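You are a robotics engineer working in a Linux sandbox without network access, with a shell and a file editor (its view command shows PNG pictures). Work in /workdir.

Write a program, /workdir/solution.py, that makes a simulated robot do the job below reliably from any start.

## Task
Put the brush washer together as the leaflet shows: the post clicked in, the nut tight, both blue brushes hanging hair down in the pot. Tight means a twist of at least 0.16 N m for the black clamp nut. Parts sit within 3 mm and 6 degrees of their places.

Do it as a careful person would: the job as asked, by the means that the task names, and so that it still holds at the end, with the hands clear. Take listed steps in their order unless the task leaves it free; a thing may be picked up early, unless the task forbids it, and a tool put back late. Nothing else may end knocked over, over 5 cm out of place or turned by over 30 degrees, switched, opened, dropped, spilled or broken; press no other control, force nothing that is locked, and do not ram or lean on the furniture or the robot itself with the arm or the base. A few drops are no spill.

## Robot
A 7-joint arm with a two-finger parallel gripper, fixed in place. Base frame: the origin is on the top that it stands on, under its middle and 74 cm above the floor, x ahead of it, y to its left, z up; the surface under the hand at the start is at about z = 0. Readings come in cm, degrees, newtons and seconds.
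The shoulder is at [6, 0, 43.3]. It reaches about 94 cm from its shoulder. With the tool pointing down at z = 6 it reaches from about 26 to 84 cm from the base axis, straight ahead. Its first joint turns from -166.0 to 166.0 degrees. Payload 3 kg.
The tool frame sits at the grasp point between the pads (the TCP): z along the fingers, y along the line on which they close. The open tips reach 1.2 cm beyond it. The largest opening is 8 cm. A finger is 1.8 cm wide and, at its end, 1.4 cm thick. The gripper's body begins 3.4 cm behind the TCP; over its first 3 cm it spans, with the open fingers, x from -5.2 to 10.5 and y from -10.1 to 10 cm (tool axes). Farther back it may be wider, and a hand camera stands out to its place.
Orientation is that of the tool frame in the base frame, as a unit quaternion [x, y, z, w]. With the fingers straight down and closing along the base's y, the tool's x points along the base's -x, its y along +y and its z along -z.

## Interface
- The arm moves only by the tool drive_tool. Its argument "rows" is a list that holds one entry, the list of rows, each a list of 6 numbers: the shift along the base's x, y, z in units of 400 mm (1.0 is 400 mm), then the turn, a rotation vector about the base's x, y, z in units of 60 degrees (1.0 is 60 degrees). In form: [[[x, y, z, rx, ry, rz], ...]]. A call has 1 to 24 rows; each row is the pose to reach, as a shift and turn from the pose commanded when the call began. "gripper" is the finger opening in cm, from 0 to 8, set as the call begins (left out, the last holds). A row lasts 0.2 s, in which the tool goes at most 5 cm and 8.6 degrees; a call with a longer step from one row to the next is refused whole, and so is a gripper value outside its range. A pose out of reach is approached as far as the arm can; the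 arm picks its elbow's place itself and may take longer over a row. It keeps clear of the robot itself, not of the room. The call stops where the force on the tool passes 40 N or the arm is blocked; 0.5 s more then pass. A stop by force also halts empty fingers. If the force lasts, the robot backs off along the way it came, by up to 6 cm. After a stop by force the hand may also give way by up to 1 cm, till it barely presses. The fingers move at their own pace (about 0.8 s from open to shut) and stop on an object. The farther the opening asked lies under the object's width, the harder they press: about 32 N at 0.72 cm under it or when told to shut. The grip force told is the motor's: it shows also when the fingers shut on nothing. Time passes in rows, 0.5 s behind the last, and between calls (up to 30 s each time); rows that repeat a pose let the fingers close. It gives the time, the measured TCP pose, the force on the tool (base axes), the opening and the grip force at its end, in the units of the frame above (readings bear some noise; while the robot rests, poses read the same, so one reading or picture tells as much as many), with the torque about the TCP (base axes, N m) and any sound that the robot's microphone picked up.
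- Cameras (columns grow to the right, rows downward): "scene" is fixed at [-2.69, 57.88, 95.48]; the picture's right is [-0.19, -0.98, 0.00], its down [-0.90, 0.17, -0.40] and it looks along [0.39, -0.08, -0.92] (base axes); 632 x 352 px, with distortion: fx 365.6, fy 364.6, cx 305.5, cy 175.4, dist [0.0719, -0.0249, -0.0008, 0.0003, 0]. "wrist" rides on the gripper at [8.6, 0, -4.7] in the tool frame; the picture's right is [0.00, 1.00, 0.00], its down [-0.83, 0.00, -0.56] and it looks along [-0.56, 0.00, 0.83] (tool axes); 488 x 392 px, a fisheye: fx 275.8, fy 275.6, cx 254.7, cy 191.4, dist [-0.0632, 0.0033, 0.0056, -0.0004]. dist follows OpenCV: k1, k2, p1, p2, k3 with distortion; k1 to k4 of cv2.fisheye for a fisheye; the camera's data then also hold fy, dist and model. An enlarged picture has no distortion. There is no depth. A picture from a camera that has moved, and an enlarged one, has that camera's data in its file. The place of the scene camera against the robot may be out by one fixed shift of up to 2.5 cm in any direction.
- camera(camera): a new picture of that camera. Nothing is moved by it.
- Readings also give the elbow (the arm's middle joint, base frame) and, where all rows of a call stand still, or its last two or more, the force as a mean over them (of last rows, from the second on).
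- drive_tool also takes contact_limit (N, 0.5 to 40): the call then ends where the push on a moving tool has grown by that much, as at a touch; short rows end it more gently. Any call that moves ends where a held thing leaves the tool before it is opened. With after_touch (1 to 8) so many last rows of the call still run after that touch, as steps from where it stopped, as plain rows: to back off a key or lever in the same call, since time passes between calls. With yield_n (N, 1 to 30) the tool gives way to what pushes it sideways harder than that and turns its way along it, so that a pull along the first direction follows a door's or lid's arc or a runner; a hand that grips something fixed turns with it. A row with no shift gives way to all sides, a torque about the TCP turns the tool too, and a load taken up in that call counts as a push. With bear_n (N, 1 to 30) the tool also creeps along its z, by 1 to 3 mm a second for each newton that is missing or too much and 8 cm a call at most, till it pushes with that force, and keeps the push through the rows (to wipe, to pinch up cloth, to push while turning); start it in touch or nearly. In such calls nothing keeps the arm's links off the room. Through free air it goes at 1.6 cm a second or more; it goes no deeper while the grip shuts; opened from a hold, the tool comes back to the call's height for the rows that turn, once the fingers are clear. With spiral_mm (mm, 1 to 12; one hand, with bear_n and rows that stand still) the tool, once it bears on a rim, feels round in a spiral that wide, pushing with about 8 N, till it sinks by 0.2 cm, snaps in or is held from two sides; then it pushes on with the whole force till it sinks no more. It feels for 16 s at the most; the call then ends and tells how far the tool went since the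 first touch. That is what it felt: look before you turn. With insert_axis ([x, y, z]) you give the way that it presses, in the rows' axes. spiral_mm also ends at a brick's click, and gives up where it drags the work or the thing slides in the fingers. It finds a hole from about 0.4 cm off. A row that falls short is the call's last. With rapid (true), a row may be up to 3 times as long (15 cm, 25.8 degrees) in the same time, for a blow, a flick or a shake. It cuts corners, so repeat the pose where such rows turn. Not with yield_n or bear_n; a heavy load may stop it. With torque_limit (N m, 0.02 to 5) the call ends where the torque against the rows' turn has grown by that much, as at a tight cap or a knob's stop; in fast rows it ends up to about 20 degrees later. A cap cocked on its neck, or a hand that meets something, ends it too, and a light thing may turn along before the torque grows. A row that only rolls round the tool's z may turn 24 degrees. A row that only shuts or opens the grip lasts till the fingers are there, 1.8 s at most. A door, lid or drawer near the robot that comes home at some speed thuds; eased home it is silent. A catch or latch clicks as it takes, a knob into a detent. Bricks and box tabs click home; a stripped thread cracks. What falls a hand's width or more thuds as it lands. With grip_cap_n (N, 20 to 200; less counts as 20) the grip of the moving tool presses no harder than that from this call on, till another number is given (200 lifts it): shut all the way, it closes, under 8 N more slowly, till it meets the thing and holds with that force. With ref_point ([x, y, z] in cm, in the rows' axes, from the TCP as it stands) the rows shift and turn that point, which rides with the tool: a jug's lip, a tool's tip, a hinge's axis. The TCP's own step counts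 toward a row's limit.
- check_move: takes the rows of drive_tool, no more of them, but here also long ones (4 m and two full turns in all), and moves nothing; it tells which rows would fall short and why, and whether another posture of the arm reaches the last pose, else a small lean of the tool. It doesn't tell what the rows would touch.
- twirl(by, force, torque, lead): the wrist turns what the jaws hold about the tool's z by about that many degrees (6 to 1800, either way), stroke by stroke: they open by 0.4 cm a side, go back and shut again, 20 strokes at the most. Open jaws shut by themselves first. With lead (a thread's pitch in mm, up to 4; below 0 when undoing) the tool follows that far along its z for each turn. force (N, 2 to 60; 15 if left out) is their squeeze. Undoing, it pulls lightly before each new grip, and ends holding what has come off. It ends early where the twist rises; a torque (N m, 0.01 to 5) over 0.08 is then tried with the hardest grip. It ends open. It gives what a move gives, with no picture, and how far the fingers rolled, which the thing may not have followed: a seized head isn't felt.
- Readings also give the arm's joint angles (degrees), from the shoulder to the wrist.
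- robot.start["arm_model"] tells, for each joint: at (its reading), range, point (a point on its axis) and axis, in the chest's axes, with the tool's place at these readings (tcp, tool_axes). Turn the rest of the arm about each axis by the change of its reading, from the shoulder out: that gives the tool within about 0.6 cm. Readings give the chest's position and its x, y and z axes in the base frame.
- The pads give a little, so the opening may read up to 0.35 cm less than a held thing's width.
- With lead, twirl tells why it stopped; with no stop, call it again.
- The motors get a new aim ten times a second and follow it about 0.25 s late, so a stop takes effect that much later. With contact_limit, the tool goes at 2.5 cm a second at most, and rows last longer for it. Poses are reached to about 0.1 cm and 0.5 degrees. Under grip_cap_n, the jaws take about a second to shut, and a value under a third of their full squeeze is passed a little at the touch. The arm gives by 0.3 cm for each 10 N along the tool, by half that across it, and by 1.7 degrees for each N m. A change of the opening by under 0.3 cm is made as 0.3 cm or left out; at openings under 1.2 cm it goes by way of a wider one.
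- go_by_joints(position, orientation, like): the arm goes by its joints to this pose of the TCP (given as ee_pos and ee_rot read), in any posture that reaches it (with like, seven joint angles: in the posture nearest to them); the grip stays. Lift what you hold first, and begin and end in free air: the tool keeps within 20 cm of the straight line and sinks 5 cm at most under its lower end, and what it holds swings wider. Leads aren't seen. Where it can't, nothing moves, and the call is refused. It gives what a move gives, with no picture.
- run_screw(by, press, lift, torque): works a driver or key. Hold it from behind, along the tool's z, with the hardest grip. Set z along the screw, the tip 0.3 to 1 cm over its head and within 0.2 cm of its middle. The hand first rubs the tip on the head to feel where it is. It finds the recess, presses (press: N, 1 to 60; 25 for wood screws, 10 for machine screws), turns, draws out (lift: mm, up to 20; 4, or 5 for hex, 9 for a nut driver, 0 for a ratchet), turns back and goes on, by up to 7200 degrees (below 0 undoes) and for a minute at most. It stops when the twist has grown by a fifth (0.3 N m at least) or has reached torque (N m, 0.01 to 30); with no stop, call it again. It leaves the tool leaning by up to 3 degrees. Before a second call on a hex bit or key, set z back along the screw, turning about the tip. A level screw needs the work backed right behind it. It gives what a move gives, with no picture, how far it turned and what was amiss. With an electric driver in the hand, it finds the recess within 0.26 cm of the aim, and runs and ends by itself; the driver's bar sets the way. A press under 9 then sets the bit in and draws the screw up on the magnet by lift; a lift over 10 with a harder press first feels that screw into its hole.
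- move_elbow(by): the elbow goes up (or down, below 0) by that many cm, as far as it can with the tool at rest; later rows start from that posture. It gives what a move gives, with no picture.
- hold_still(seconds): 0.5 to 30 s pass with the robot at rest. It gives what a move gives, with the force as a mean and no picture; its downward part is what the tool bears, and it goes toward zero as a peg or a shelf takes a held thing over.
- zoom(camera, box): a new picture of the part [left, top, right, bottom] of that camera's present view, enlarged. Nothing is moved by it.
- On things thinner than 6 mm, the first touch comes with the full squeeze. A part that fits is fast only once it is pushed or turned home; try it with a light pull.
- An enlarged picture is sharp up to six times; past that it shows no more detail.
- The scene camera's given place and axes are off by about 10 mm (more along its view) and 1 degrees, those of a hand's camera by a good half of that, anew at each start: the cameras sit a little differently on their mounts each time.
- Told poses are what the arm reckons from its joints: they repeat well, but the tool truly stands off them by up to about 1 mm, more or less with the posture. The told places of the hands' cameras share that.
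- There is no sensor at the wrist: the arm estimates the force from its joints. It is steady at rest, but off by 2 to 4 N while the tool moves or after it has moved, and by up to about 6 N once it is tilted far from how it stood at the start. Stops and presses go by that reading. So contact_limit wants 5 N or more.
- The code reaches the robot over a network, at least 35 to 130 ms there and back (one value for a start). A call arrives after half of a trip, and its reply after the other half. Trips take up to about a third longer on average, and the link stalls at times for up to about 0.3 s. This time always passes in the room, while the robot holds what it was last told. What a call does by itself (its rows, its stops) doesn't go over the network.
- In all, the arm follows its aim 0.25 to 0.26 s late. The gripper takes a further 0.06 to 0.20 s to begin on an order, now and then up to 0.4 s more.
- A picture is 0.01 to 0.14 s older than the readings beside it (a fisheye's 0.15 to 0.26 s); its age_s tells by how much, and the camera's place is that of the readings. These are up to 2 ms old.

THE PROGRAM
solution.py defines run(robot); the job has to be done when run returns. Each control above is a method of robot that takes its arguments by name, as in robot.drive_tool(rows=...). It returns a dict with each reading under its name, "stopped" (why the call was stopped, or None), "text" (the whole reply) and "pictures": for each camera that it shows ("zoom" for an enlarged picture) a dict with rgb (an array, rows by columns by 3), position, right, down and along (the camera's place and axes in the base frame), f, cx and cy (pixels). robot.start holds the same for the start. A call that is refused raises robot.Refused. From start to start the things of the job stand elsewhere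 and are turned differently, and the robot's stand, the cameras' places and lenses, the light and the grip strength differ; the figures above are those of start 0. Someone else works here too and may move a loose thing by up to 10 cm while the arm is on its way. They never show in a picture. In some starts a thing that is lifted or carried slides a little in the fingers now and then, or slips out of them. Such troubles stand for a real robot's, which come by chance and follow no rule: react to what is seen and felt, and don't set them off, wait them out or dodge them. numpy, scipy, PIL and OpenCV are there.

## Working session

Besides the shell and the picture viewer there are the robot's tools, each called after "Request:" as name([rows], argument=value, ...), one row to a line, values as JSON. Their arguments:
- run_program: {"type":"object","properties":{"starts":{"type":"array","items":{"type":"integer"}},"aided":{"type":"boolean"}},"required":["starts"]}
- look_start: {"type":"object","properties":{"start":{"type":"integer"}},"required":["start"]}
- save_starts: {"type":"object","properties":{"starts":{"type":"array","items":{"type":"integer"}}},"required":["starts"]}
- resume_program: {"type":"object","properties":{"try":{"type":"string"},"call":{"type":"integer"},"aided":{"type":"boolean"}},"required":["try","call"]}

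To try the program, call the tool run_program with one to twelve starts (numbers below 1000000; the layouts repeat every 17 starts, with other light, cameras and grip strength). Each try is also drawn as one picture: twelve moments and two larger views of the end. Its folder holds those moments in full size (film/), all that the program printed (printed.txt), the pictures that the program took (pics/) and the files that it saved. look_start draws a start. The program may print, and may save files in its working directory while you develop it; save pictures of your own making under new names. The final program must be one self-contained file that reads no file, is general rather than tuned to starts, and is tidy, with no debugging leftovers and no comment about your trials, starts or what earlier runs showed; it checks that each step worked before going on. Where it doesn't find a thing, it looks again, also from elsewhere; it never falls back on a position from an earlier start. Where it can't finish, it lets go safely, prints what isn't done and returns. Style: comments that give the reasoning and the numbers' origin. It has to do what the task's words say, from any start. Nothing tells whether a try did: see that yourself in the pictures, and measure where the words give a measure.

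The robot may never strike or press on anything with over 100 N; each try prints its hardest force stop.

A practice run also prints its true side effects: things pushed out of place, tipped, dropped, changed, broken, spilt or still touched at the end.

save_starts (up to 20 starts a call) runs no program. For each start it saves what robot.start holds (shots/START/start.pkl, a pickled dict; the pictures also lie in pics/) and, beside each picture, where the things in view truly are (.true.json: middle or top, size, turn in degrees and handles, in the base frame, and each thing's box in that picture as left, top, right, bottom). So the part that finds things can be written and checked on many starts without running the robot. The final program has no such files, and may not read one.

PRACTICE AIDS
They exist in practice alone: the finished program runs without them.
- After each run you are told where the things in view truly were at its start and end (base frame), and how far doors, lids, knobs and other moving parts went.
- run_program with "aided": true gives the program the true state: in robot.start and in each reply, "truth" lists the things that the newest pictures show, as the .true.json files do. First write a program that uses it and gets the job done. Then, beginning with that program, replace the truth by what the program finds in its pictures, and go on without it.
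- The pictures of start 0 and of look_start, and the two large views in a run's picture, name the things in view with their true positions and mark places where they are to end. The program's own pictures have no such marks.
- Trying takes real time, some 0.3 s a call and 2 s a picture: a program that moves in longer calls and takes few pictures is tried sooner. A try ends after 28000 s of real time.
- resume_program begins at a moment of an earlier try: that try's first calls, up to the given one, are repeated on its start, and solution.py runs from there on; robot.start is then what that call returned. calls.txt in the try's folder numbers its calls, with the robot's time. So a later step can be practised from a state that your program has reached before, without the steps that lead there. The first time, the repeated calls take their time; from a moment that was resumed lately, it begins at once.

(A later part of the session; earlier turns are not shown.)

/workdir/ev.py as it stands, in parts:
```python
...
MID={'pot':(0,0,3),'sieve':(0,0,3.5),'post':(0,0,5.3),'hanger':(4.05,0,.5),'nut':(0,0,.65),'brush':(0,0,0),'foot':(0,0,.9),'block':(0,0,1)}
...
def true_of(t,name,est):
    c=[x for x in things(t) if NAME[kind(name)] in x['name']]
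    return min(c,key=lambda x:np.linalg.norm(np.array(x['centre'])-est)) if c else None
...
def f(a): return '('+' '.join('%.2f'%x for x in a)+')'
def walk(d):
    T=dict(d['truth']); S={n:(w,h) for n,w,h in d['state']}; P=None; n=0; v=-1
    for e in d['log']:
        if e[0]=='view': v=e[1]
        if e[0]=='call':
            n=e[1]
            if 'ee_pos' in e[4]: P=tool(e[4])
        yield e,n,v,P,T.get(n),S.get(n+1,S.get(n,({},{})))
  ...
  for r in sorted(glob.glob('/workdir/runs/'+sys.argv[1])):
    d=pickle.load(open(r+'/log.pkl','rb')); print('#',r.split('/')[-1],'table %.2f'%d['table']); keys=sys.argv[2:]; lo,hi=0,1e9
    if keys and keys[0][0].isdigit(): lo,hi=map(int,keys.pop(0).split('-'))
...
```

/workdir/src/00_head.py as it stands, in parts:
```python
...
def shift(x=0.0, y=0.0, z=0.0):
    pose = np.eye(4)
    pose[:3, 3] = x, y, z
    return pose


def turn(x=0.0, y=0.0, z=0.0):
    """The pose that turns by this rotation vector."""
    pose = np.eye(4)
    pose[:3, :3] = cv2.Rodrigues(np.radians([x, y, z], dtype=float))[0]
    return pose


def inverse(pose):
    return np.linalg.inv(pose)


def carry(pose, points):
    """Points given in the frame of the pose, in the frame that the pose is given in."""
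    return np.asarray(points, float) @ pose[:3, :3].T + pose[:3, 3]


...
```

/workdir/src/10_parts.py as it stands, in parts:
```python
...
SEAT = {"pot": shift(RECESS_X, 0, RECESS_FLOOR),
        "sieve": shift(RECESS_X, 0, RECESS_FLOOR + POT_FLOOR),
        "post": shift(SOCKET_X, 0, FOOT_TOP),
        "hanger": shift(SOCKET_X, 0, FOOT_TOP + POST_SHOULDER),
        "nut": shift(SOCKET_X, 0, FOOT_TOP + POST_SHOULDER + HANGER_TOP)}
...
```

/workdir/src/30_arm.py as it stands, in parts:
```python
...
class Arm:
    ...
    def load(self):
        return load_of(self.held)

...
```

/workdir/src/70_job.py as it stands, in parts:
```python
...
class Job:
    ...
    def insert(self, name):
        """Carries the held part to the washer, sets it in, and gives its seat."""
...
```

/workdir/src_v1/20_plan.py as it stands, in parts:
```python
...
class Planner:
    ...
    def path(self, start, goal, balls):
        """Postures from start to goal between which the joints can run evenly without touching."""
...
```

Request:
run_program(starts=[100,101,102,103,104,105,106,107,108,109,110,111], aided=true)

```text
start 100: the program ran to its end; ended at 602 s after 380 calls; force stops 0; side effects: none; picture: runs/017_start100/film.png
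truly, at the start (base frame, cm): brush washer foot middle [48.8, 16.3, 0.9], turned 100.0 degrees; steel rinsing pot middle [51.5, -2.2, 3.0], turned 23.0 degrees; rinsing sieve middle [78.3, 6.2, 3.5], turned -18.0 degrees; red brush hanger middle [19.8, 8.4, 0.5], turned -1.0 degrees; blue wash brush middle [73.9, 22.9, 1.6], turned 90.0 degrees; blue wash brush middle [73.9, 27.7, 1.6], turned 90.0 degrees; square washer post middle [35.9, 12.6, 7.3], turned 17.0 degrees; black clamp nut middle [61.3, 26.3, 0.7], turned -79.0 degrees; small peg block middle [35.9, 12.6, 1.0], turned 17.0 degrees
truly, at the end (base frame, cm): brush washer foot middle [48.8, 16.3, 0.9], turned 100.0 degrees; steel rinsing pot middle [48.3, 18.7, 4.0], turned 62.0 degrees; rinsing sieve middle [48.3, 18.7, 4.9], turned -8.0 degrees; red brush hanger middle [49.1, 14.8, 12.3], turned 99.0 degrees; blue wash brush middle [46.5, 18.4, 12.8], turned -6.0 degrees; blue wash brush middle [50.6, 19.1, 12.8], turned -145.0 degrees; square washer post middle [49.7, 10.9, 7.1], turned 10.0 degrees; black clamp nut middle [49.7, 10.9, 13.5], turned -104.0 degrees; small peg block middle [35.9, 12.6, 1.0], turned 17.0 degrees; leaflet middle [14.9, 34.7, 13.3], turned 13.0 degrees; double brush rest middle [74.4, 25.4, 0.8], turned 0.0 degrees
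Setback: the washer is not where it was.
7 mounted

start 101: the program ran to its end; ended at 1002 s after 628 calls; force stops 0; side effects: none; picture: runs/017_start101/film.png
truly, at the start (base frame, cm): brush washer foot middle [55.5, 22.2, 0.9], turned 97.0 degrees; steel rinsing pot middle [54.1, 41.5, 3.0], turned 26.0 degrees; rinsing sieve middle [87.6, 23.1, 3.5], turned 155.0 degrees; red brush hanger middle [30.4, 37.8, 0.5], turned -37.0 degrees; blue wash brush middle [70.9, 35.1, 1.6], turned 90.0 degrees; blue wash brush middle [70.9, 39.9, 1.6], turned 90.0 degrees; square washer post middle [39.3, 19.9, 7.3], turned -35.0 degrees; black clamp nut middle [30.1, 13.9, 0.7], turned -50.0 degrees; small peg block middle [39.3, 19.9, 1.0], turned -35.0 degrees; double brush rest middle [71.5, 37.5, 0.8], turned 0.0 degrees
truly, at the end (base frame, cm): brush washer foot middle [55.5, 22.1, 0.9], turned 96.0 degrees; steel rinsing pot middle [55.2, 24.7, 4.0], turned 1.0 degrees; rinsing sieve middle [55.1, 24.8, 4.9], turned -48.0 degrees; red brush hanger middle [55.4, 20.7, 12.3], turned 99.0 degrees; blue wash brush middle [48.3, 36.5, 1.2], turned 99.0 degrees; blue wash brush middle [52.9, 24.3, 12.8], turned -1.0 degrees; square washer post middle [56.1, 16.7, 7.1], turned -84.0 degrees; black clamp nut middle [56.1, 16.7, 13.5], turned -66.0 degrees; small peg block middle [39.2, 19.4, 1.0], turned -33.0 degrees; double brush rest middle [71.6, 37.6, 0.8], turned 0.0 degrees; leaflet middle [22.7, 57.2, 13.3], turned 1.0 degrees
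Setback: the sieve slipped out of the fingers.
Setback: the washer is not where it was.
Setback: the washer is not where it was.
Setback: the washer is not where it was.
Setback: the post stopped 1.4 cm above its place and 0.1 cm beside it.
Setback: the post stopped 1.3 cm above its place and 0.1 cm beside it.
Setback: the post stopped 1.3 cm above its place and 0.2 cm beside it.
7 mounted

start 102: the program ran to its end; ended at 663 s after 396 calls; force stops 0; side effects: none; picture: runs/017_start102/film.png
truly, at the start (base frame, cm): brush washer foot middle [25.0, 48.1, 0.9], turned 15.0 degrees; steel rinsing pot middle [23.1, 23.0, 3.0], turned -81.0 degrees; rinsing sieve middle [52.4, 37.2, 3.5], turned -28.0 degrees; red brush hanger middle [29.5, 77.6, 0.5], turned -120.0 degrees; blue wash brush middle [39.3, 23.1, 1.6], turned 7.0 degrees; blue wash brush middle [44.0, 23.7, 1.6], turned 7.0 degrees; square washer post middle [25.1, 62.0, 7.3], turned -62.0 degrees; black clamp nut middle [39.4, 71.6, 0.7], turned -122.0 degrees; double brush rest middle [41.7, 22.8, 0.8], turned -83.0 degrees
truly, at the end (base frame, cm): brush washer foot middle [25.0, 48.1, 0.9], turned 15.0 degrees; steel rinsing pot middle [27.4, 48.8, 4.0], turned -3.0 degrees; rinsing sieve middle [27.4, 49.1, 4.9], turned 19.0 degrees; red brush hanger middle [23.6, 47.7, 12.3], turned 14.0 degrees; blue wash brush middle [26.9, 50.6, 12.8], turned 137.0 degrees; blue wash brush middle [28.0, 46.8, 12.8], turned 104.0 degrees; square washer post middle [19.7, 46.7, 7.1], turned -75.0 degrees; black clamp nut middle [19.7, 46.7, 13.5], turned -104.0 degrees; small peg block middle [25.1, 62.0, 1.0], turned -62.0 degrees; leaflet middle [55.1, 71.1,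 13.3], turned -88.0 degrees
Setback: the brush 1 stopped 8.6 cm above its place and 0.2 cm beside it.
Setback: the brush 1 stopped 8.5 cm above its place and 0.3 cm beside it.
7 mounted

start 103: the program ran to its end; ended at 627 s after 404 calls; force stops 0; side effects: none; picture: runs/017_start103/film.png
truly, at the start (base frame, cm): brush washer foot middle [19.8, 51.2, 0.9], turned -47.0 degrees; steel rinsing pot middle [21.5, 33.5, 3.0], turned -10.0 degrees; rinsing sieve middle [26.9, 22.1, 3.5], turned -123.0 degrees; red brush hanger middle [14.8, 79.9, 0.5], turned -98.0 degrees; blue wash brush middle [36.8, 27.8, 1.6], turned 0.0 degrees; blue wash brush middle [41.6, 27.9, 1.6], turned 0.0 degrees; square washer post middle [23.2, 68.0, 7.3], turned -117.0 degrees; black clamp nut middle [31.9, 69.7, 0.7], turned 61.0 degrees; double brush rest middle [39.2, 27.2, 0.8], turned -90.0 degrees; small peg block middle [23.2, 68.0, 1.0], turned -117.0 degrees
truly, at the end (base frame, cm): brush washer foot middle [19.8, 51.2, 0.9], turned -47.0 degrees; steel rinsing pot middle [21.4, 49.4, 4.0], turned 7.0 degrees; rinsing sieve middle [21.5, 49.4, 4.9], turned -115.0 degrees; red brush hanger middle [18.8, 52.2, 12.3], turned -48.0 degrees; blue wash brush middle [19.9, 48.1, 12.8], turned 149.0 degrees; blue wash brush middle [22.8, 50.6, 12.8], turned 132.0 degrees; square washer post middle [16.1, 55.2, 7.1], turned -137.0 degrees; black clamp nut middle [16.1, 55.2, 13.5], turned 52.0 degrees; small peg block middle [23.2, 68.0, 1.0], turned -117.0 degrees; leaflet middle [54.6, 66.7, 13.3], turned -88.0 degrees
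Setback: the sieve slipped out of the fingers.
Setback: the sieve is not between the fingers.
7 mounted

start 104: the program ran to its end; ended at 362 s after 307 calls; force stops 0; side effects: none; picture: runs/017_start104/film.png
truly, at the start (base frame, cm): brush washer foot middle [19.4, 47.7, 0.9], turned 38.0 degrees; steel rinsing pot middle [38.8, 45.3, 3.0], turned 27.0 degrees; rinsing sieve middle [44.6, 73.1, 3.5], turned 58.0 degrees; red brush hanger middle [-11.5, 36.5, 0.5], turned 20.0 degrees; blue wash brush middle [18.7, 65.6, 1.6], turned 115.0 degrees; blue wash brush middle [16.7, 70.0, 1.6], turned 115.0 degrees; square washer post middle [10.3, 36.0, 7.3], turned 16.0 degrees; black clamp nut middle [12.2, 54.1, 0.7], turned -77.0 degrees; leaflet middle [-15.6, 57.9, 13.3], turned 43.0 degrees; small peg block middle [10.3, 36.0, 1.0], turned 16.0 degrees; double brush rest middle [18.2, 68.1, 0.8], turned 25.0 degrees
truly, at the end (base frame, cm): brush washer foot middle [16.5, 45.6, 1.8], turned 39.0 degrees; steel rinsing pot middle [18.8, 47.5, 4.6], turned 38.0 degrees; rinsing sieve middle [18.9, 47.8, 5.4], turned -121.0 degrees; red brush hanger middle [16.5, 45.6, 13.0], turned 39.0 degrees; blue wash brush middle [18.7, 65.6, 1.6], turned 115.0 degrees; blue wash brush middle [16.7, 70.0, 1.6], turned 115.0 degrees; square washer post middle [12.9, 42.6, 8.7], turned 39.0 degrees; black clamp nut middle [13.6, 43.2, 15.5], turned -107.0 degrees
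Setback: the washer is not where it was.
Setback: the nut slipped out of the fingers.
Setback: the foot was not found again.
Setback: the foot was not found again.
Setback: the foot was not found again.
Setback: the foot was not found again.
Setback: the foot was not found again.
Setback: the foot was not found again.
Setback: the foot was not found again.
Setback('the nut could not be mounted')
4 mounted

start 105: the program ran to its end; ended at 554 s after 360 calls; force stops 0; side effects: none; picture: runs/017_start105/film.png
truly, at the start (base frame, cm): brush washer foot middle [49.6, 30.4, 0.9], turned -78.0 degrees; steel rinsing pot middle [37.9, 20.6, 3.0], turned -143.0 degrees; rinsing sieve middle [64.7, 9.4, 3.5], turned 25.0 degrees; red brush hanger middle [77.7, 44.1, 0.5], turned -125.0 degrees; blue wash brush middle [44.8, 7.5, 1.6], turned -78.0 degrees; blue wash brush middle [45.8, 2.8, 1.6], turned -78.0 degrees; square washer post middle [59.7, 40.6, 7.3], turned -147.0 degrees; black clamp nut middle [67.6, 20.5, 0.7], turned -107.0 degrees; double brush rest middle [44.7, 5.0, 0.8], turned -168.0 degrees; small peg block middle [59.7, 40.6, 1.0], turned -147.0 degrees
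truly, at the end (base frame, cm): brush washer foot middle [49.6, 30.4, 0.9], turned -78.0 degrees; steel rinsing pot middle [50.2, 28.1, 4.0], turned -133.0 degrees; rinsing sieve middle [50.2, 28.0, 4.9], turned 66.0 degrees; red brush hanger middle [49.2, 31.8, 12.3], turned -79.0 degrees; blue wash brush middle [51.9, 28.5, 12.8], turned 92.0 degrees; blue wash brush middle [47.9, 27.6, 12.8], turned 86.0 degrees; square washer post middle [48.4, 35.8, 7.1], turned -168.0 degrees; black clamp nut middle [48.4, 35.8, 13.5], turned -98.0 degrees; double brush rest middle [44.7, 5.0, 0.8], turned -168.0 degrees; small peg block middle [59.7, 40.6, 1.0], turned -147.0 degrees; leaflet middle [94.2, 22.3, 13.3], turned -123.0 degrees
7 mounted

start 106: the program ran to its end; ended at 561 s after 352 calls; force stops 0; side effects: none; picture: runs/017_start106/film.png
truly, at the start (base frame, cm): brush washer foot middle [9.0, 50.5, 0.9], turned 22.0 degrees; steel rinsing pot middle [18.3, 24.9, 3.0], turned 1.0 degrees; rinsing sieve middle [27.7, 44.2, 3.5], turned -176.0 degrees; red brush hanger middle [30.6, 77.5, 0.5], turned -88.0 degrees; blue wash brush middle [42.6, 43.2, 1.6], turned -31.0 degrees; blue wash brush middle [46.7, 40.7, 1.6], turned -31.0 degrees; square washer post middle [23.5, 56.7, 7.3], turned -92.0 degrees; black clamp nut middle [31.4, 66.2, 0.7], turned 164.0 degrees; small peg block middle [23.5, 56.7, 1.0], turned -92.0 degrees
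truly, at the end (base frame, cm): brush washer foot middle [9.0, 50.5, 0.9], turned 22.0 degrees; steel rinsing pot middle [11.3, 51.6, 4.0], turned 56.0 degrees; rinsing sieve middle [11.3, 51.5, 4.9], turned 176.0 degrees; red brush hanger middle [7.7, 49.9, 12.3], turned 21.0 degrees; blue wash brush middle [10.7, 53.3, 12.8], turned -159.0 degrees; blue wash brush middle [12.1, 49.5, 12.8], turned -159.0 degrees; square washer post middle [3.9, 48.5, 7.1], turned -68.0 degrees; black clamp nut middle [3.9, 48.5, 13.5], turned 168.0 degrees; small peg block middle [23.5, 56.7, 1.0], turned -92.0 degrees; double brush rest middle [44.3, 41.5, 0.8], turned -121.0 degrees; leaflet middle [51.8, 74.9, 13.3], turned -94.0 degrees
7 mounted

start 107: the program ran to its end; ended at 572 s after 361 calls; force stops 0; side effects: none; picture: runs/017_start107/film.png
truly, at the start (base frame, cm): brush washer foot middle [48.1, 22.4, 0.9], turned -139.0 degrees; steel rinsing pot middle [30.7, 17.1, 3.0], turned 61.0 degrees; rinsing sieve middle [49.5, -10.6, 3.5], turned 56.0 degrees; red brush hanger middle [64.0, 35.6, 0.5], turned -145.0 degrees; blue wash brush middle [35.7, 3.2, 1.6], turned -27.0 degrees; blue wash brush middle [39.9, 1.0, 1.6], turned -27.0 degrees; square washer post middle [39.6, 35.2, 7.3], turned -142.0 degrees; black clamp nut middle [61.5, 15.9, 0.7], turned 106.0 degrees; small peg block middle [39.6, 35.2, 1.0], turned -142.0 degrees
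truly, at the end (base frame, cm): brush washer foot middle [48.1, 22.5, 0.9], turned -139.0 degrees; steel rinsing pot middle [46.1, 20.9, 4.0], turned 98.0 degrees; rinsing sieve middle [45.9, 20.9, 4.9], turned 98.0 degrees; red brush hanger middle [49.2, 23.5, 12.3], turned -140.0 degrees; blue wash brush middle [44.9, 22.4, 12.8], turned -49.0 degrees; blue wash brush middle [47.6, 19.5, 12.8], turned 130.0 degrees; square washer post middle [52.2, 26.1, 7.1], turned -139.0 degrees; black clamp nut middle [52.2, 26.1, 13.5], turned 98.0 degrees; small peg block middle [39.6, 35.2, 1.0], turned -142.0 degrees; double brush rest middle [37.5, 1.6, 0.8], turned -118.0 degrees
7 mounted

start 108: the program ran to its end; ended at 737 s after 472 calls; force stops 0; side effects: none; picture: runs/017_start108/film.png
truly, at the start (base frame, cm): brush washer foot middle [20.9, 46.1, 0.9], turned 45.0 degrees; steel rinsing pot middle [37.3, 42.1, 3.0], turned -48.0 degrees; rinsing sieve middle [44.9, 53.9, 3.5], turned 90.0 degrees; red brush hanger middle [2.1, 33.9, 0.5], turned 3.0 degrees; blue wash brush middle [35.3, 69.8, 1.6], turned 97.0 degrees; blue wash brush middle [34.7, 74.5, 1.6], turned 97.0 degrees; square washer post middle [28.8, 28.2, 7.3], turned 83.0 degrees; black clamp nut middle [8.2, 50.4, 0.7], turned 105.0 degrees; small peg block middle [28.8, 28.2, 1.0], turned 83.0 degrees
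truly, at the end (base frame, cm): brush washer foot middle [20.9, 46.1, 0.9], turned 45.0 degrees; steel rinsing pot middle [22.7, 47.9, 4.0], turned -31.0 degrees; rinsing sieve middle [22.7, 47.7, 4.9], turned 104.0 degrees; red brush hanger middle [19.9, 45.1, 12.3], turned 44.0 degrees; blue wash brush middle [21.3, 49.1, 12.8], turned -161.0 degrees; blue wash brush middle [24.1, 46.5, 12.8], turned 119.0 degrees; square washer post middle [17.0, 42.2, 7.1], turned 135.0 degrees; black clamp nut middle [17.0, 42.2, 13.5], turned 83.0 degrees; double brush rest middle [35.6, 72.5, 0.8], turned 7.0 degrees
Setback: the arm refused its way (it found no way there; nothing moved).
Setback: the washer is not where it was.
Setback: the washer is not where it was.
Setback: the washer is not where it was.
Setback: the washer is not where it was.
7 mounted

start 109: the program ran to its end; ended at 696 s after 428 calls; force stops 0; side effects: none; picture: runs/017_start109/film.png
truly, at the start (base frame, cm): brush washer foot middle [71.3, 16.4, 0.9], turned -82.0 degrees; steel rinsing pot middle [55.6, 53.5, 3.0], turned 89.0 degrees; rinsing sieve middle [56.6, 18.7, 3.5], turned 159.0 degrees; red brush hanger middle [31.0, 20.4, 0.5], turned 13.0 degrees; blue wash brush middle [72.5, 35.4, 1.6], turned 97.0 degrees; blue wash brush middle [71.9, 40.1, 1.6], turned 97.0 degrees; square washer post middle [43.7, 27.2, 7.3], turned -14.0 degrees; black clamp nut middle [50.8, 35.2, 0.7], turned 153.0 degrees
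truly, at the end (base frame, cm): brush washer foot middle [71.3, 16.4, 0.9], turned -82.0 degrees; steel rinsing pot middle [71.7, 13.9, 4.0], turned 68.0 degrees; rinsing sieve middle [71.7, 13.9, 4.9], turned 137.0 degrees; red brush hanger middle [71.1, 17.9, 12.3], turned -82.0 degrees; blue wash brush middle [69.6, 13.8, 12.8], turned 83.0 degrees; blue wash brush middle [73.7, 14.2, 12.8], turned 83.0 degrees; black clamp nut middle [70.6, 21.9, 13.5], turned 123.0 degrees; double brush rest middle [72.8, 37.8, 0.8], turned 7.0 degrees; small peg block middle [43.6, 27.2, 1.0], turned -14.0 degrees
Setback: the nut is not between the fingers.
7 mounted

start 110: the program ran to its end; ended at 609 s after 367 calls; force stops 0; side effects: none; picture: runs/017_start110/film.png
truly, at the start (base frame, cm): brush washer foot middle [29.3, 51.1, 0.9], turned -166.0 degrees; steel rinsing pot middle [6.4, 46.6, 3.0], turned -93.0 degrees; rinsing sieve middle [55.6, 35.0, 3.5], turned 65.0 degrees; red brush hanger middle [35.4, 73.3, 0.5], turned -106.0 degrees; blue wash brush middle [29.4, 30.0, 1.6], turned 21.0 degrees; blue wash brush middle [33.9, 31.7, 1.6], turned 21.0 degrees; square washer post middle [17.6, 66.8, 7.3], turned -83.0 degrees; black clamp nut middle [13.8, 56.4, 0.7], turned -100.0 degrees; small peg block middle [17.6, 66.8, 1.0], turned -83.0 degrees
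truly, at the end (base frame, cm): brush washer foot middle [29.4, 51.0, 0.9], turned -167.0 degrees; steel rinsing pot middle [27.0, 50.5, 4.0], turned -109.0 degrees; rinsing sieve middle [26.8, 50.6, 4.9], turned 107.0 degrees; red brush hanger middle [30.8, 51.4, 12.3], turned -168.0 degrees; blue wash brush middle [28.1, 47.1, 12.9], turned 117.0 degrees; blue wash brush middle [26.5, 52.6, 12.8], turned 12.0 degrees; square washer post middle [34.8, 52.2, 7.1], turned -77.0 degrees; black clamp nut middle [34.8, 52.2, 13.5], turned -136.0 degrees; double brush rest middle [31.5, 30.2, 0.8], turned -69.0 degrees; leaflet middle [52.6, 63.1, 13.3], turned -88.0 degrees; small peg block middle [17.5, 66.8, 1.0], turned -83.0 degrees
7 mounted

start 111: the program ran to its end; ended at 894 s after 558 calls; force stops 0; side effects: bw brush1 is still touched; picture: runs/017_start111/film.png
truly, at the start (base frame, cm): brush washer foot middle [49.2, 24.0, 0.9], turned -7.0 degrees; steel rinsing pot middle [64.1, 4.8, 3.0], turned -165.0 degrees; rinsing sieve middle [81.9, 7.0, 3.5], turned -5.0 degrees; red brush hanger middle [18.8, 24.4, 0.5], turned -32.0 degrees; blue wash brush middle [66.5, 36.1, 1.6], turned 69.0 degrees; blue wash brush middle [68.2, 40.6, 1.6], turned 69.0 degrees; square washer post middle [32.9, 19.4, 7.3], turned -21.0 degrees; black clamp nut middle [34.5, 11.2, 0.7], turned -174.0 degrees; leaflet middle [22.4, 46.8, 13.3], turned -1.0 degrees; small peg block middle [32.9, 19.4, 1.0], turned -21.0 degrees
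truly, at the end (base frame, cm): brush washer foot middle [49.2, 24.0, 0.9], turned -7.0 degrees; steel rinsing pot middle [51.6, 23.7, 4.0], turned -141.0 degrees; rinsing sieve middle [51.8, 23.8, 4.9], turned 18.0 degrees; red brush hanger middle [47.8, 24.1, 12.3], turned -8.0 degrees; blue wash brush middle [51.8, 25.7, 13.0], turned 156.0 degrees; blue wash brush middle [52.2, 25.4, 21.2], turned 134.0 degrees; square washer post middle [43.8, 24.6, 7.1], turned -7.0 degrees; black clamp nut middle [43.8, 24.6, 13.5], turned -171.0 degrees; small peg block middle [32.9, 19.4, 1.0], turned -21.0 degrees; leaflet middle [22.4, 46.8, 13.3], turned -1.0 degrees
Setback: the washer is not where it was.
Setback: the washer is not where it was.
Setback: the washer is not where it was.
Setback: the washer is not where it was.
Setback: the washer is not where it was.
Setback: the washer is not where it was.
Setback: the washer is not where it was.
Setback: the brush 1 stopped 8.4 cm above its place and 0.2 cm beside it.
Setback: the brush 1 stopped 8.4 cm above its place and 0.1 cm beside it.
Setback('the brush 1 could not be mounted')
5 mounted
```

```bash
cd /workdir && python ev.py '017_start104' 175-260 | cut -c1-210; python ev.py '017_start1*' foot setback == | grep -B2 -A0 "washer is not" | grep -v '^--' | cut -c1-170
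```

```text
# 017_start104 table -0.00
176 v70 width hanger 6.37 [-1.8   1.65 -0.38]  H(0.06 0.03 -0.12) t0
179 v72 bias 0.84 [-0.05 0.02 0.03 0.08 -0.05 0.17]  H(0.06 0.03 -0.12) t0
183 v74 hold hanger 0.87 0.87 6.37 [-0.0 0.0 -0.01 0.16 0.1 0.02]  H(0.02 0.00 -0.17) t0
189 v76 hold hanger 0.87 0.87 6.37 [0.0 0.0 -0.01 0.06 0.0 -0.04]  H(0.04 0.01 -0.10) t0
190 v77 foot 0.77 [-0.06 -0.06 0.0 0.0 0.0 -0.09]  H(0.04 0.01 -0.10) t0 F(0.06 0.01 -0.33)
194 v79 hold hanger 0.85 0.85 6.37 [0.0 0.0 -0.02 0.07 0.01 -0.04]  H(-0.00 0.01 -0.10) t0
195 v80 foot 0.84 [-0.02 0.01 0.0 -0.0 0.0 0.01]  H(-0.00 0.01 -0.10) t0 F(0.04 0.00 -0.32)
198 v80 wobble None [-1.4  2.7  1.3]  H(0.02 -0.00 -0.08) t0
199 v80 lower False -0.01 [0.04 0.01 0.01 0.07 -0.21 -0.24] [0.1 3.3 4.5]  H(0.04 0.01 -0.11) t1 F(0.04 0.00 -0.32)
202 v82 hold hanger 0.9 0.9 6.37 [0.01 0.0 -0.02 0.12 -0.93 0.01]  H(0.04 0.01 -0.18) t1
202 v82 slip hanger [0.01 0.0 -0.02 0.12 -0.93 0.01]  H(0.04 0.01 -0.18) t1
203 v83 foot 0.86 [0.01 -0.01 0.0 0.0 -0.0 -0.05]  F(0.05 0.00 -0.37)
203 v83 miss hanger 0.04 0.16 
208 v85 foot 0.83 [-0.02 -0.01 0.0 0.0 0.0 -0.06]  F(0.04 -0.02 -0.43)
209 v86 confirm hanger 0.92 [-0.05 -0.04 0.1 -0.47 -0.42 0.01] 
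209 v86 == nut 0 
209 v86 plan nut [2.5] [[0.0 0.0 1.55 83.33 144.33 -10.97]] 
215 v88 sight nut 0.45 0.78 [0.11 -0.11 0.01 0.0 -0.0 0.0] 
220 v90 near nut 0.7 0.66 [-0.08 0.14 0.15 0.03 0.02 0.0] 
222 v90 width nut 2.57 [0.93 0.63 0.68]  H(0.03 0.01 -0.12) t0
225 v92 bias 0.65 [0.09 0.03 -0.03 -0.08 0.52 0.04]  H(-0.01 0.09 -0.10) t0
229 v94 hold nut 0.57 0.57 2.54 [-0.0 0.0 0.01 -0.12 0.28 0.03]  H(-0.04 0.05 -0.19) t0
234 v96 hold nut 0.68 0.68 2.54 [0.01 -0.0 0.0 -0.18 0.16 0.05]  H(0.01 0.00 -0.15) t1
235 v97 foot 0.82 [0.03 0.02 0.0 -0.0 -0.0 0.21]  H(0.01 0.00 -0.15) t1 F(0.05 0.02 -0.22)
239 v99 hold nut 0.68 0.68 2.54 [0.01 0.0 0.0 -0.15 0.23 0.04]  H(0.01 -0.01 -0.19) t1
240 v100 foot 0.83 [0.01 0.02 0.0 -0.0 -0.0 0.1]  H(0.01 -0.01 -0.19) t1 F(0.04 0.04 -0.12)
242 v100 lower True 1.16 [-0.28 0.02 -1.13 -0.39 0.23 -0.16] [-2.2  1.6  0. ]  H(-0.05 0.03 -0.21) t1 F(0.04 0.04 -0.12)
243 v100 spiral stopped in row 3: it sank and bears again, or is held from two sides; the commanded pose is now the measured one [-0.31 -0.41 -0.73 -0.4 0.  H(0.07 0.04 -0.16) t0
244 v100 lower True 0.78 [-0.2 0.01 -0.76 0.0 0.0 -0.0] [-2.   0.9 -0.2]  H(0.07 0.05 -0.16) t0 F(0.74 -0.16 -5.12)
247 v102 hold nut 0.65 0.65 2.54 [0.01 -0.0 -0.0 0.04 -0.22 -0.01]  H(0.07 0.04 -0.15) t0
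248 v103 foot 0.29 [0.02 -0.01 -0.0 0.0 0.0 -0.39]  H(0.07 0.04 -0.15) t0 F(0.74 -0.16 -5.12)
248 v103 setback the washer is not where it was  H(0.07 0.04 -0.15) t0
248 v103 == nut 1  H(0.07 0.04 -0.15) t0
249 v103 setback the nut slipped out of the fingers 
249 v103 == nut 2 
259 v105 setback the foot was not found again 
259 v105 == nut 3 
63 v19 foot 0.68 [-0.03 0.06 0.0 -0.0 -0.0 -0.38]  H(-0.02 0.02 -0.11) t1 F(-0.09 -0.01 -0.07)
67 v21 foot 0.44 [0.04 0.01 0.0 -0.0 0.0 -0.06]  H(-0.04 -0.05 -0.09) t1 F(-0.09 -0.01 -0.07)
67 v21 setback the washer is not where it was  H(-0.04 -0.05 -0.09) t1
96 v35 == sieve 1 
137 v50 foot 0.44 [0.01 -0.06 0.0 0.0 0.0 0.61]  H(0.12 -0.02 -0.16) t0 F(-0.11 -0.04 -0.15)
137 v50 setback the washer is not where it was  H(0.12 -0.02 -0.16) t0
153 v60 foot 0.47 [0.01 -0.03 0.0 -0.0 0.0 0.28]  H(0.10 -0.04 -0.12) t0 F(-0.01 -0.02 0.72)
159 v62 foot 0.4 [0.11 0.06 0.0 -0.0 -0.0 -0.64]  H(0.07 0.05 -0.10) t0 F(-0.01 -0.02 0.72)
159 v62 setback the washer is not where it was  H(0.07 0.05 -0.10) t0
226 v89 foot 0.52 [0.01 -0.04 0.0 0.0 0.0 0.16]  H(0.09 0.00 -0.09) t1 F(-0.07 -0.08 1.42)
232 v91 foot 0.42 [0.16 0.03 0.0 -0.0 -0.0 -0.3]  F(-0.07 -0.08 1.42)
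232 v91 setback the washer is not where it was 
240 v100 foot 0.83 [0.01 0.02 0.0 -0.0 -0.0 0.1]  H(0.01 -0.01 -0.19) t1 F(0.04 0.04 -0.12)
248 v103 foot 0.29 [0.02 -0.01 -0.0 0.0 0.0 -0.39]  H(0.07 0.04 -0.15) t0 F(0.74 -0.16 -5.12)
248 v103 setback the washer is not where it was  H(0.07 0.04 -0.15) t0
293 v120 foot 0.73 [-0.08 0.22 0.0 -0.0 0.0 0.16]  H(0.02 -0.03 -0.17) t90 F(-0.17 0.17 0.07)
328 v129 foot 0.36 [-0.02 -0.11 0.0 -0.0 -0.0 1.46]  H(0.02 0.01 -0.23) t1 F(-0.17 0.17 0.07)
328 v129 setback the washer is not where it was  H(0.02 0.01 -0.23) t1
328 v129 == brush 1 1  H(0.02 0.01 -0.23) t1
335 v132 foot 0.42 [0.02 -0.16 0.0 -0.0 -0.0 0.98]  H(-0.04 -0.01 -0.16) t0 F(-0.17 0.17 0.07)
335 v132 setback the washer is not where it was  H(-0.04 -0.01 -0.16) t0
335 v132 == brush 1 2  H(-0.04 -0.01 -0.16) t0
342 v135 foot 0.43 [0.01 -0.16 0.0 -0.0 -0.0 1.15]  H(0.01 0.03 -0.22) t0 F(-0.17 0.17 0.07)
342 v135 setback the washer is not where it was  H(0.01 0.03 -0.22) t0
407 v153 foot 0.63 [-0.02 0.03 0.0 0.0 0.0 0.64]  H(-0.06 0.01 -0.15) t1 F(0.08 -0.10 -0.81)
414 v155 foot 0.3 [0.31 0.04 0.0 -0.0 0.0 -0.03]  F(0.08 -0.10 -0.81)
414 v155 setback the washer is not where it was 
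295 v109 foot 0.6 [0.18 0.14 0.0 0.0 0.0 -0.62]  F(0.31 0.01 -0.62)
300 v111 foot 0.44 [-0.09 -0.12 0.0 0.0 -0.0 -0.03]  F(0.31 0.01 -0.62)
300 v111 setback the washer is not where it was 
300 v111 == brush 1 1 
354 v125 foot 0.43 [0.03 -0.01 0.0 -0.0 -0.0 0.63]  H(-0.03 -0.05 -0.27) t0 F(0.09 -0.14 -1.24)
354 v125 setback the washer is not where it was  H(-0.03 -0.05 -0.27) t0
354 v125 == brush 1 2  H(-0.03 -0.05 -0.27) t0
361 v128 foot 0.42 [0.03 -0.02 0.0 -0.0 -0.0 0.68]  H(-0.09 -0.03 -0.27) t1 F(0.09 -0.14 -1.24)
361 v128 setback the washer is not where it was  H(-0.09 -0.03 -0.27) t1
361 v128 == brush 1 3  H(-0.09 -0.03 -0.27) t1
434 v146 foot 0.41 [0.16 0.15 0.0 -0.0 -0.0 1.1]  H(-0.04 -0.08 -0.20) t0 F(-0.06 -0.18 -1.76)
434 v146 setback the washer is not where it was  H(-0.04 -0.08 -0.20) t0
434 v146 == brush 1 4  H(-0.04 -0.08 -0.20) t0
441 v149 foot 0.34 [0.13 0.13 0.0 -0.0 -0.0 0.88]  H(-0.02 -0.08 -0.17) t0 F(-0.06 -0.18 -1.76)
441 v149 setback the washer is not where it was  H(-0.02 -0.08 -0.17) t0
441 v149 == brush 1 5  H(-0.02 -0.08 -0.17) t0
448 v152 foot 0.43 [0.15 0.13 0.0 -0.0 -0.0 1.02]  H(-0.01 -0.10 -0.21) t0 F(-0.06 -0.18 -1.76)
448 v152 setback the washer is not where it was  H(-0.01 -0.10 -0.21) t0
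448 v152 == brush 1 6  H(-0.01 -0.10 -0.21) t0
521 v170 foot 0.4 [0.1 0.03 0.0 -0.0 -0.0 0.82]  H(0.01 -0.06 0.06) t0 F(0.02 -0.16 -1.39)
521 v170 setback the washer is not where it was  H(0.01 -0.06 0.06) t0
```

View /workdir/runs/017_start104/film.png

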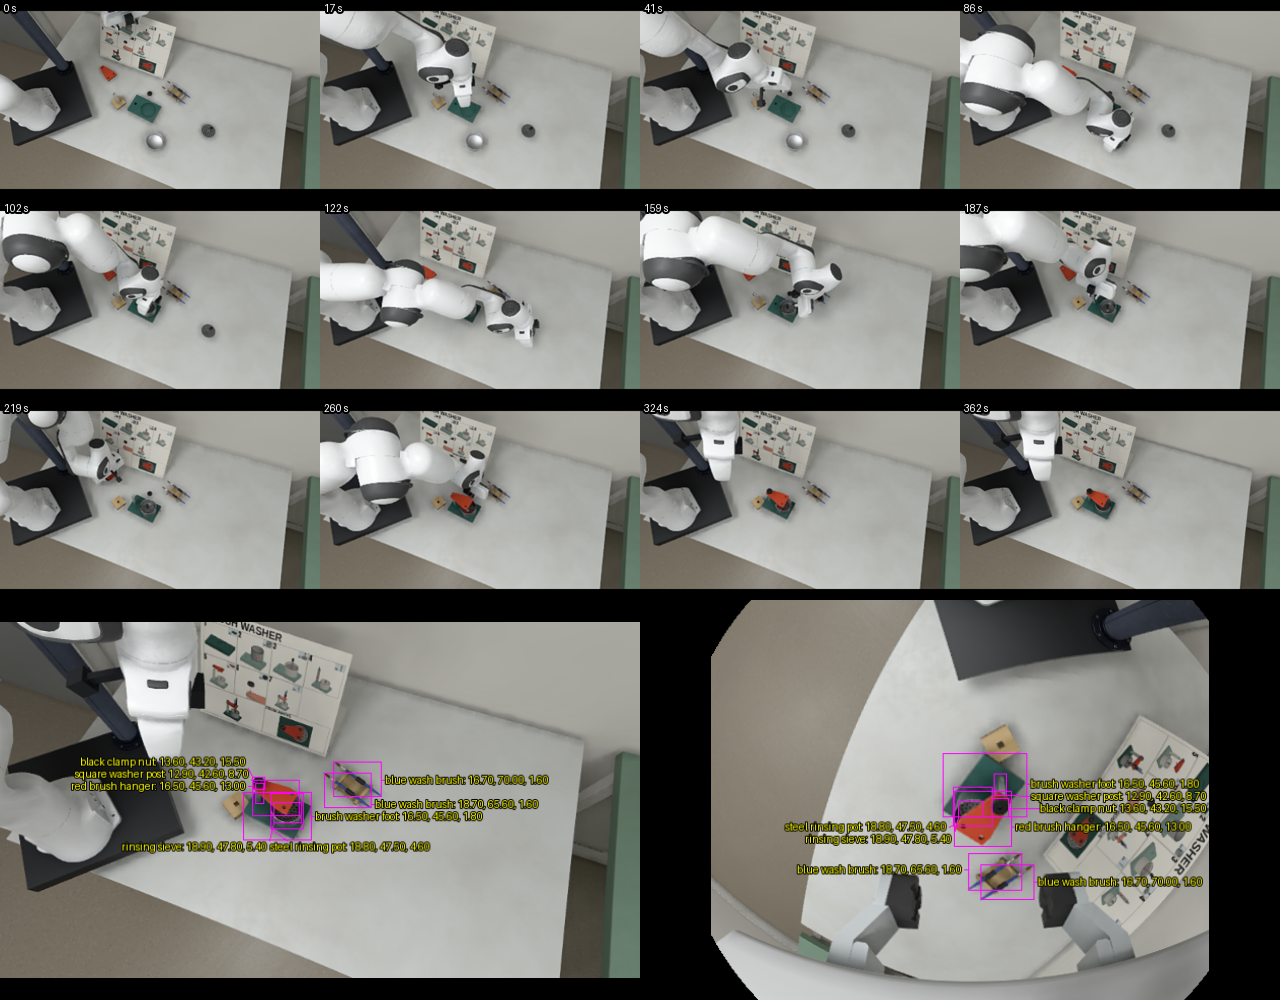

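```bash
cd /workdir && cat > tmp/t19.py <<'E'
import sys; sys.path.insert(0,'.')
from ev import *
K=sys.argv[2]
for r in sorted(glob.glob('runs/'+sys.argv[1])):
    d=pickle.load(open(r+'/log.pkl','rb')); cur=''; o=[]
    for e,n,v,P,t,(w,h) in walk(d):
        if e[0]!='say': continue
        s=e[1].split()
        if s[0]=='==': cur=s[1]
        if cur!=K: continue
        if s[0] in('lower','spiral') and h:
            name,hold=list(h.items())[0]; est=carry(P@hold,MID[K]); x=true_of(t,name,est); ft=true_of(t,'foot',0); po=true_of(t,'post',0)
            q=''
            if x and ft:
                if K=='nut' and po: q=f(np.array(x['centre'])-po['centre'])
                elif K=='brush':
                    hg=true_of(t,'hanger',0)
                    if hg:
                        H=shift(*hg['centre'])@turn(z=hg['yaw'])@shift(-4.05); c=carry(inverse(H),x['centre']); c[0]-=8; c[1]-=2*np.sign(c[1]); q=f(P[:3,:3].T@H[:3,:3]@(c*(1,1,0)))+'t%d'%x['tilt']
                else: q=f((np.array(x['centre'])-carry(shift(*ft['centre'][:2],0)@turn(z=ft['yaw'])@SEAT[K],MID[K])))+'t%d'%x['tilt']
                q+=' F%s'%f(np.r_[ft['centre'][:2],ft['yaw']])[1:-1].replace('0 ',' ') if s[0]=='spiral' or not o else ''
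            o.append((s[0][0]+s[1][0]+s[2] if s[0]=='lower' else 'SP')+' '+q)
    print(r[-8:],' | '.join(o))
E
for k in nut post brush; do echo $k; python tmp/t19.py '017_*' $k | cut -c1-330; done
```

```text
nut
start100 lT0.76 (0.00 0.00 7.00) F48.8 16.3 100.00
start101 lT0.78 (0.00 0.00 7.00) F55.5 22.2 97.00
start102 lT0.34 (0.00 0.00 7.00) F25.0 48.1 15.00
start103 lT0.7 (0.00 0.00 7.00) F19.8 51.2 -47.00
start104 lT1.16 (0.10 0.00 7.30) F19.4 47.7 38.00 | SP (0.00 0.00 7.00) F18.7 47.9 43.00 | lT0.78 (0.00 0.00 7.00)
start105 lT0.77 (0.00 0.00 7.00) F49.6 30.4 -78.00
start106 lT0.74 (0.00 0.00 7.00) F9.0 50.5 22.00
start107 lT0.74 (0.00 0.00 7.00) F48.1 22.5 -139.00
start108 lT0.74 (0.00 0.00 7.00) F20.9 46.1 45.00
start109 lT0.73 (0.00 0.00 7.00) F71.3 16.4 -82.00
start110 lT1.1 (0.00 0.10 7.30) F29.3 51.1 -166.00 | SP (-0.10 0.00 7.00) F29.4 51.0 -167.00 | lT0.74 (-0.10 0.00 7.00)
start111 lT0.73 (0.00 0.00 7.00) F49.2 24.0 -7.00
post
start100 lT0.19 (-0.05 0.01 0.20)t0 F48.8 16.3 100.00
start101 lT1.56 (-1.17 -0.05 1.40)t1 F55.5 22.2 97.00 | SP (-1.27 -0.15 1.40)t0 F55.5 22.2 97.00 | lT1.39 (-1.37 -0.15 1.40)t1 | lT1.36 (-1.27 -0.15 1.40)t1 | SP (-1.27 -0.25 1.40)t1 F55.5 22.2 97.00 | lT1.32 (-1.37 -0.25 1.40)t1 | lT1.34 (-1.27 -0.15 1.40)t2 | SP (-1.27 -0.15 1.40)t1 F55.5 22.2 97.00 | lT1.3 (-1.37 -0.15 1.40)t
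start102 lT0.12 (0.00 0.12 0.20)t0 F25.0 48.1 15.00
start103 lT0.16 (0.04 0.08 0.20)t0 F19.8 51.2 -47.00
start104 lT0.19 (0.03 0.08 0.20)t0 F19.4 47.7 38.00
start105 lT0.21 (0.04 0.03 0.20)t0 F49.6 30.4 -78.00
start106 lT0.11 (0.09 0.06 0.20)t0 F9.0 50.5 22.00
start107 lT0.07 (-0.04 -0.00 0.20)t0 F48.1 22.4 -139.00
start108 lT0.19 (0.08 -0.02 0.20)t0 F20.9 46.1 45.00
start109 lT0.2 (0.06 -0.04 0.20)t0 F71.3 16.4 -82.00
start110 lT0.14 (-0.13 0.07 0.20)t0 F29.3 51.1 -166.00
start111 lT0.16 (0.05 -0.07 0.20)t1 F49.2 24.0 -7.00
brush
start100 lT0.03 (-0.02 -0.10 -0.13)t0 F48.8 16.3 100.00 | lT0.07 (-0.00 -0.01 -0.01)t0
start101 lT0.37 (17.66 20.81 -0.11)t90 F55.5 22.1 97.00 | lT0.21 (0.04 -0.11 0.15)t1 | lF-0.16 (0.00 0.03 -0.09)t2
start102 lT8.57 (-0.18 -0.07 0.45)t1 F25.0 48.1 15.00 | lT8.5 (-0.13 -0.32 0.33)t1 | lT0.22 (-0.04 -0.18 0.10)t6 | lT0.07 (0.01 0.10 0.06)t1
start103 lT0.11 (0.00 -0.03 0.16)t0 F19.8 51.2 -47.00 | lT0.11 (0.00 0.07 0.17)t0
start104 
start105 lT0.16 (0.00 0.02 0.20)t0 F49.6 30.4 -78.00 | lT0.07 (0.00 0.02 0.06)t0
start106 lF-0.01 (-0.01 0.10 -0.07)t0 F9.0 50.5 22.00 | lF-0.05 (0.00 -0.04 0.02)t0
start107 lT0.01 (0.00 0.15 -0.04)t0 F48.1 22.5 -139.00 | lF-0.01 (0.01 0.05 0.08)t0
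start108 lT0.45 (10.61 -8.29 2.90)t89 F20.9 46.1 45.00 | lT0.0 (-10.06 8.50 -4.63)t90 | lT0.11 (-0.03 0.05 0.08)t0 | lT0.05 (0.00 0.05 0.09)t0
start109 lT0.32 (17.79 -29.70 4.54)t90 F71.3 16.4 -82.00 | lT0.07 (-0.01 0.06 -0.07)t0 | lF0.01 (0.00 -0.06 0.10)t1
start110 lF-0.09 (-0.00 -0.07 -0.01)t1 F29.4 51.0 -167.00 | lF-0.23 (-0.49 -0.05 -1.62)t9
start111 lT0.15 (-0.03 0.06 0.06)t0 F49.2 24.0 -7.00 | lT0.01 (-10.63 19.47 2.65)t90 | lF-0.06 (-10.44 19.35 2.57)t90 | lT8.39 (0.08 0.05 -0.30)t2 | lT8.43 (0.06 0.04 -0.24)t2
```

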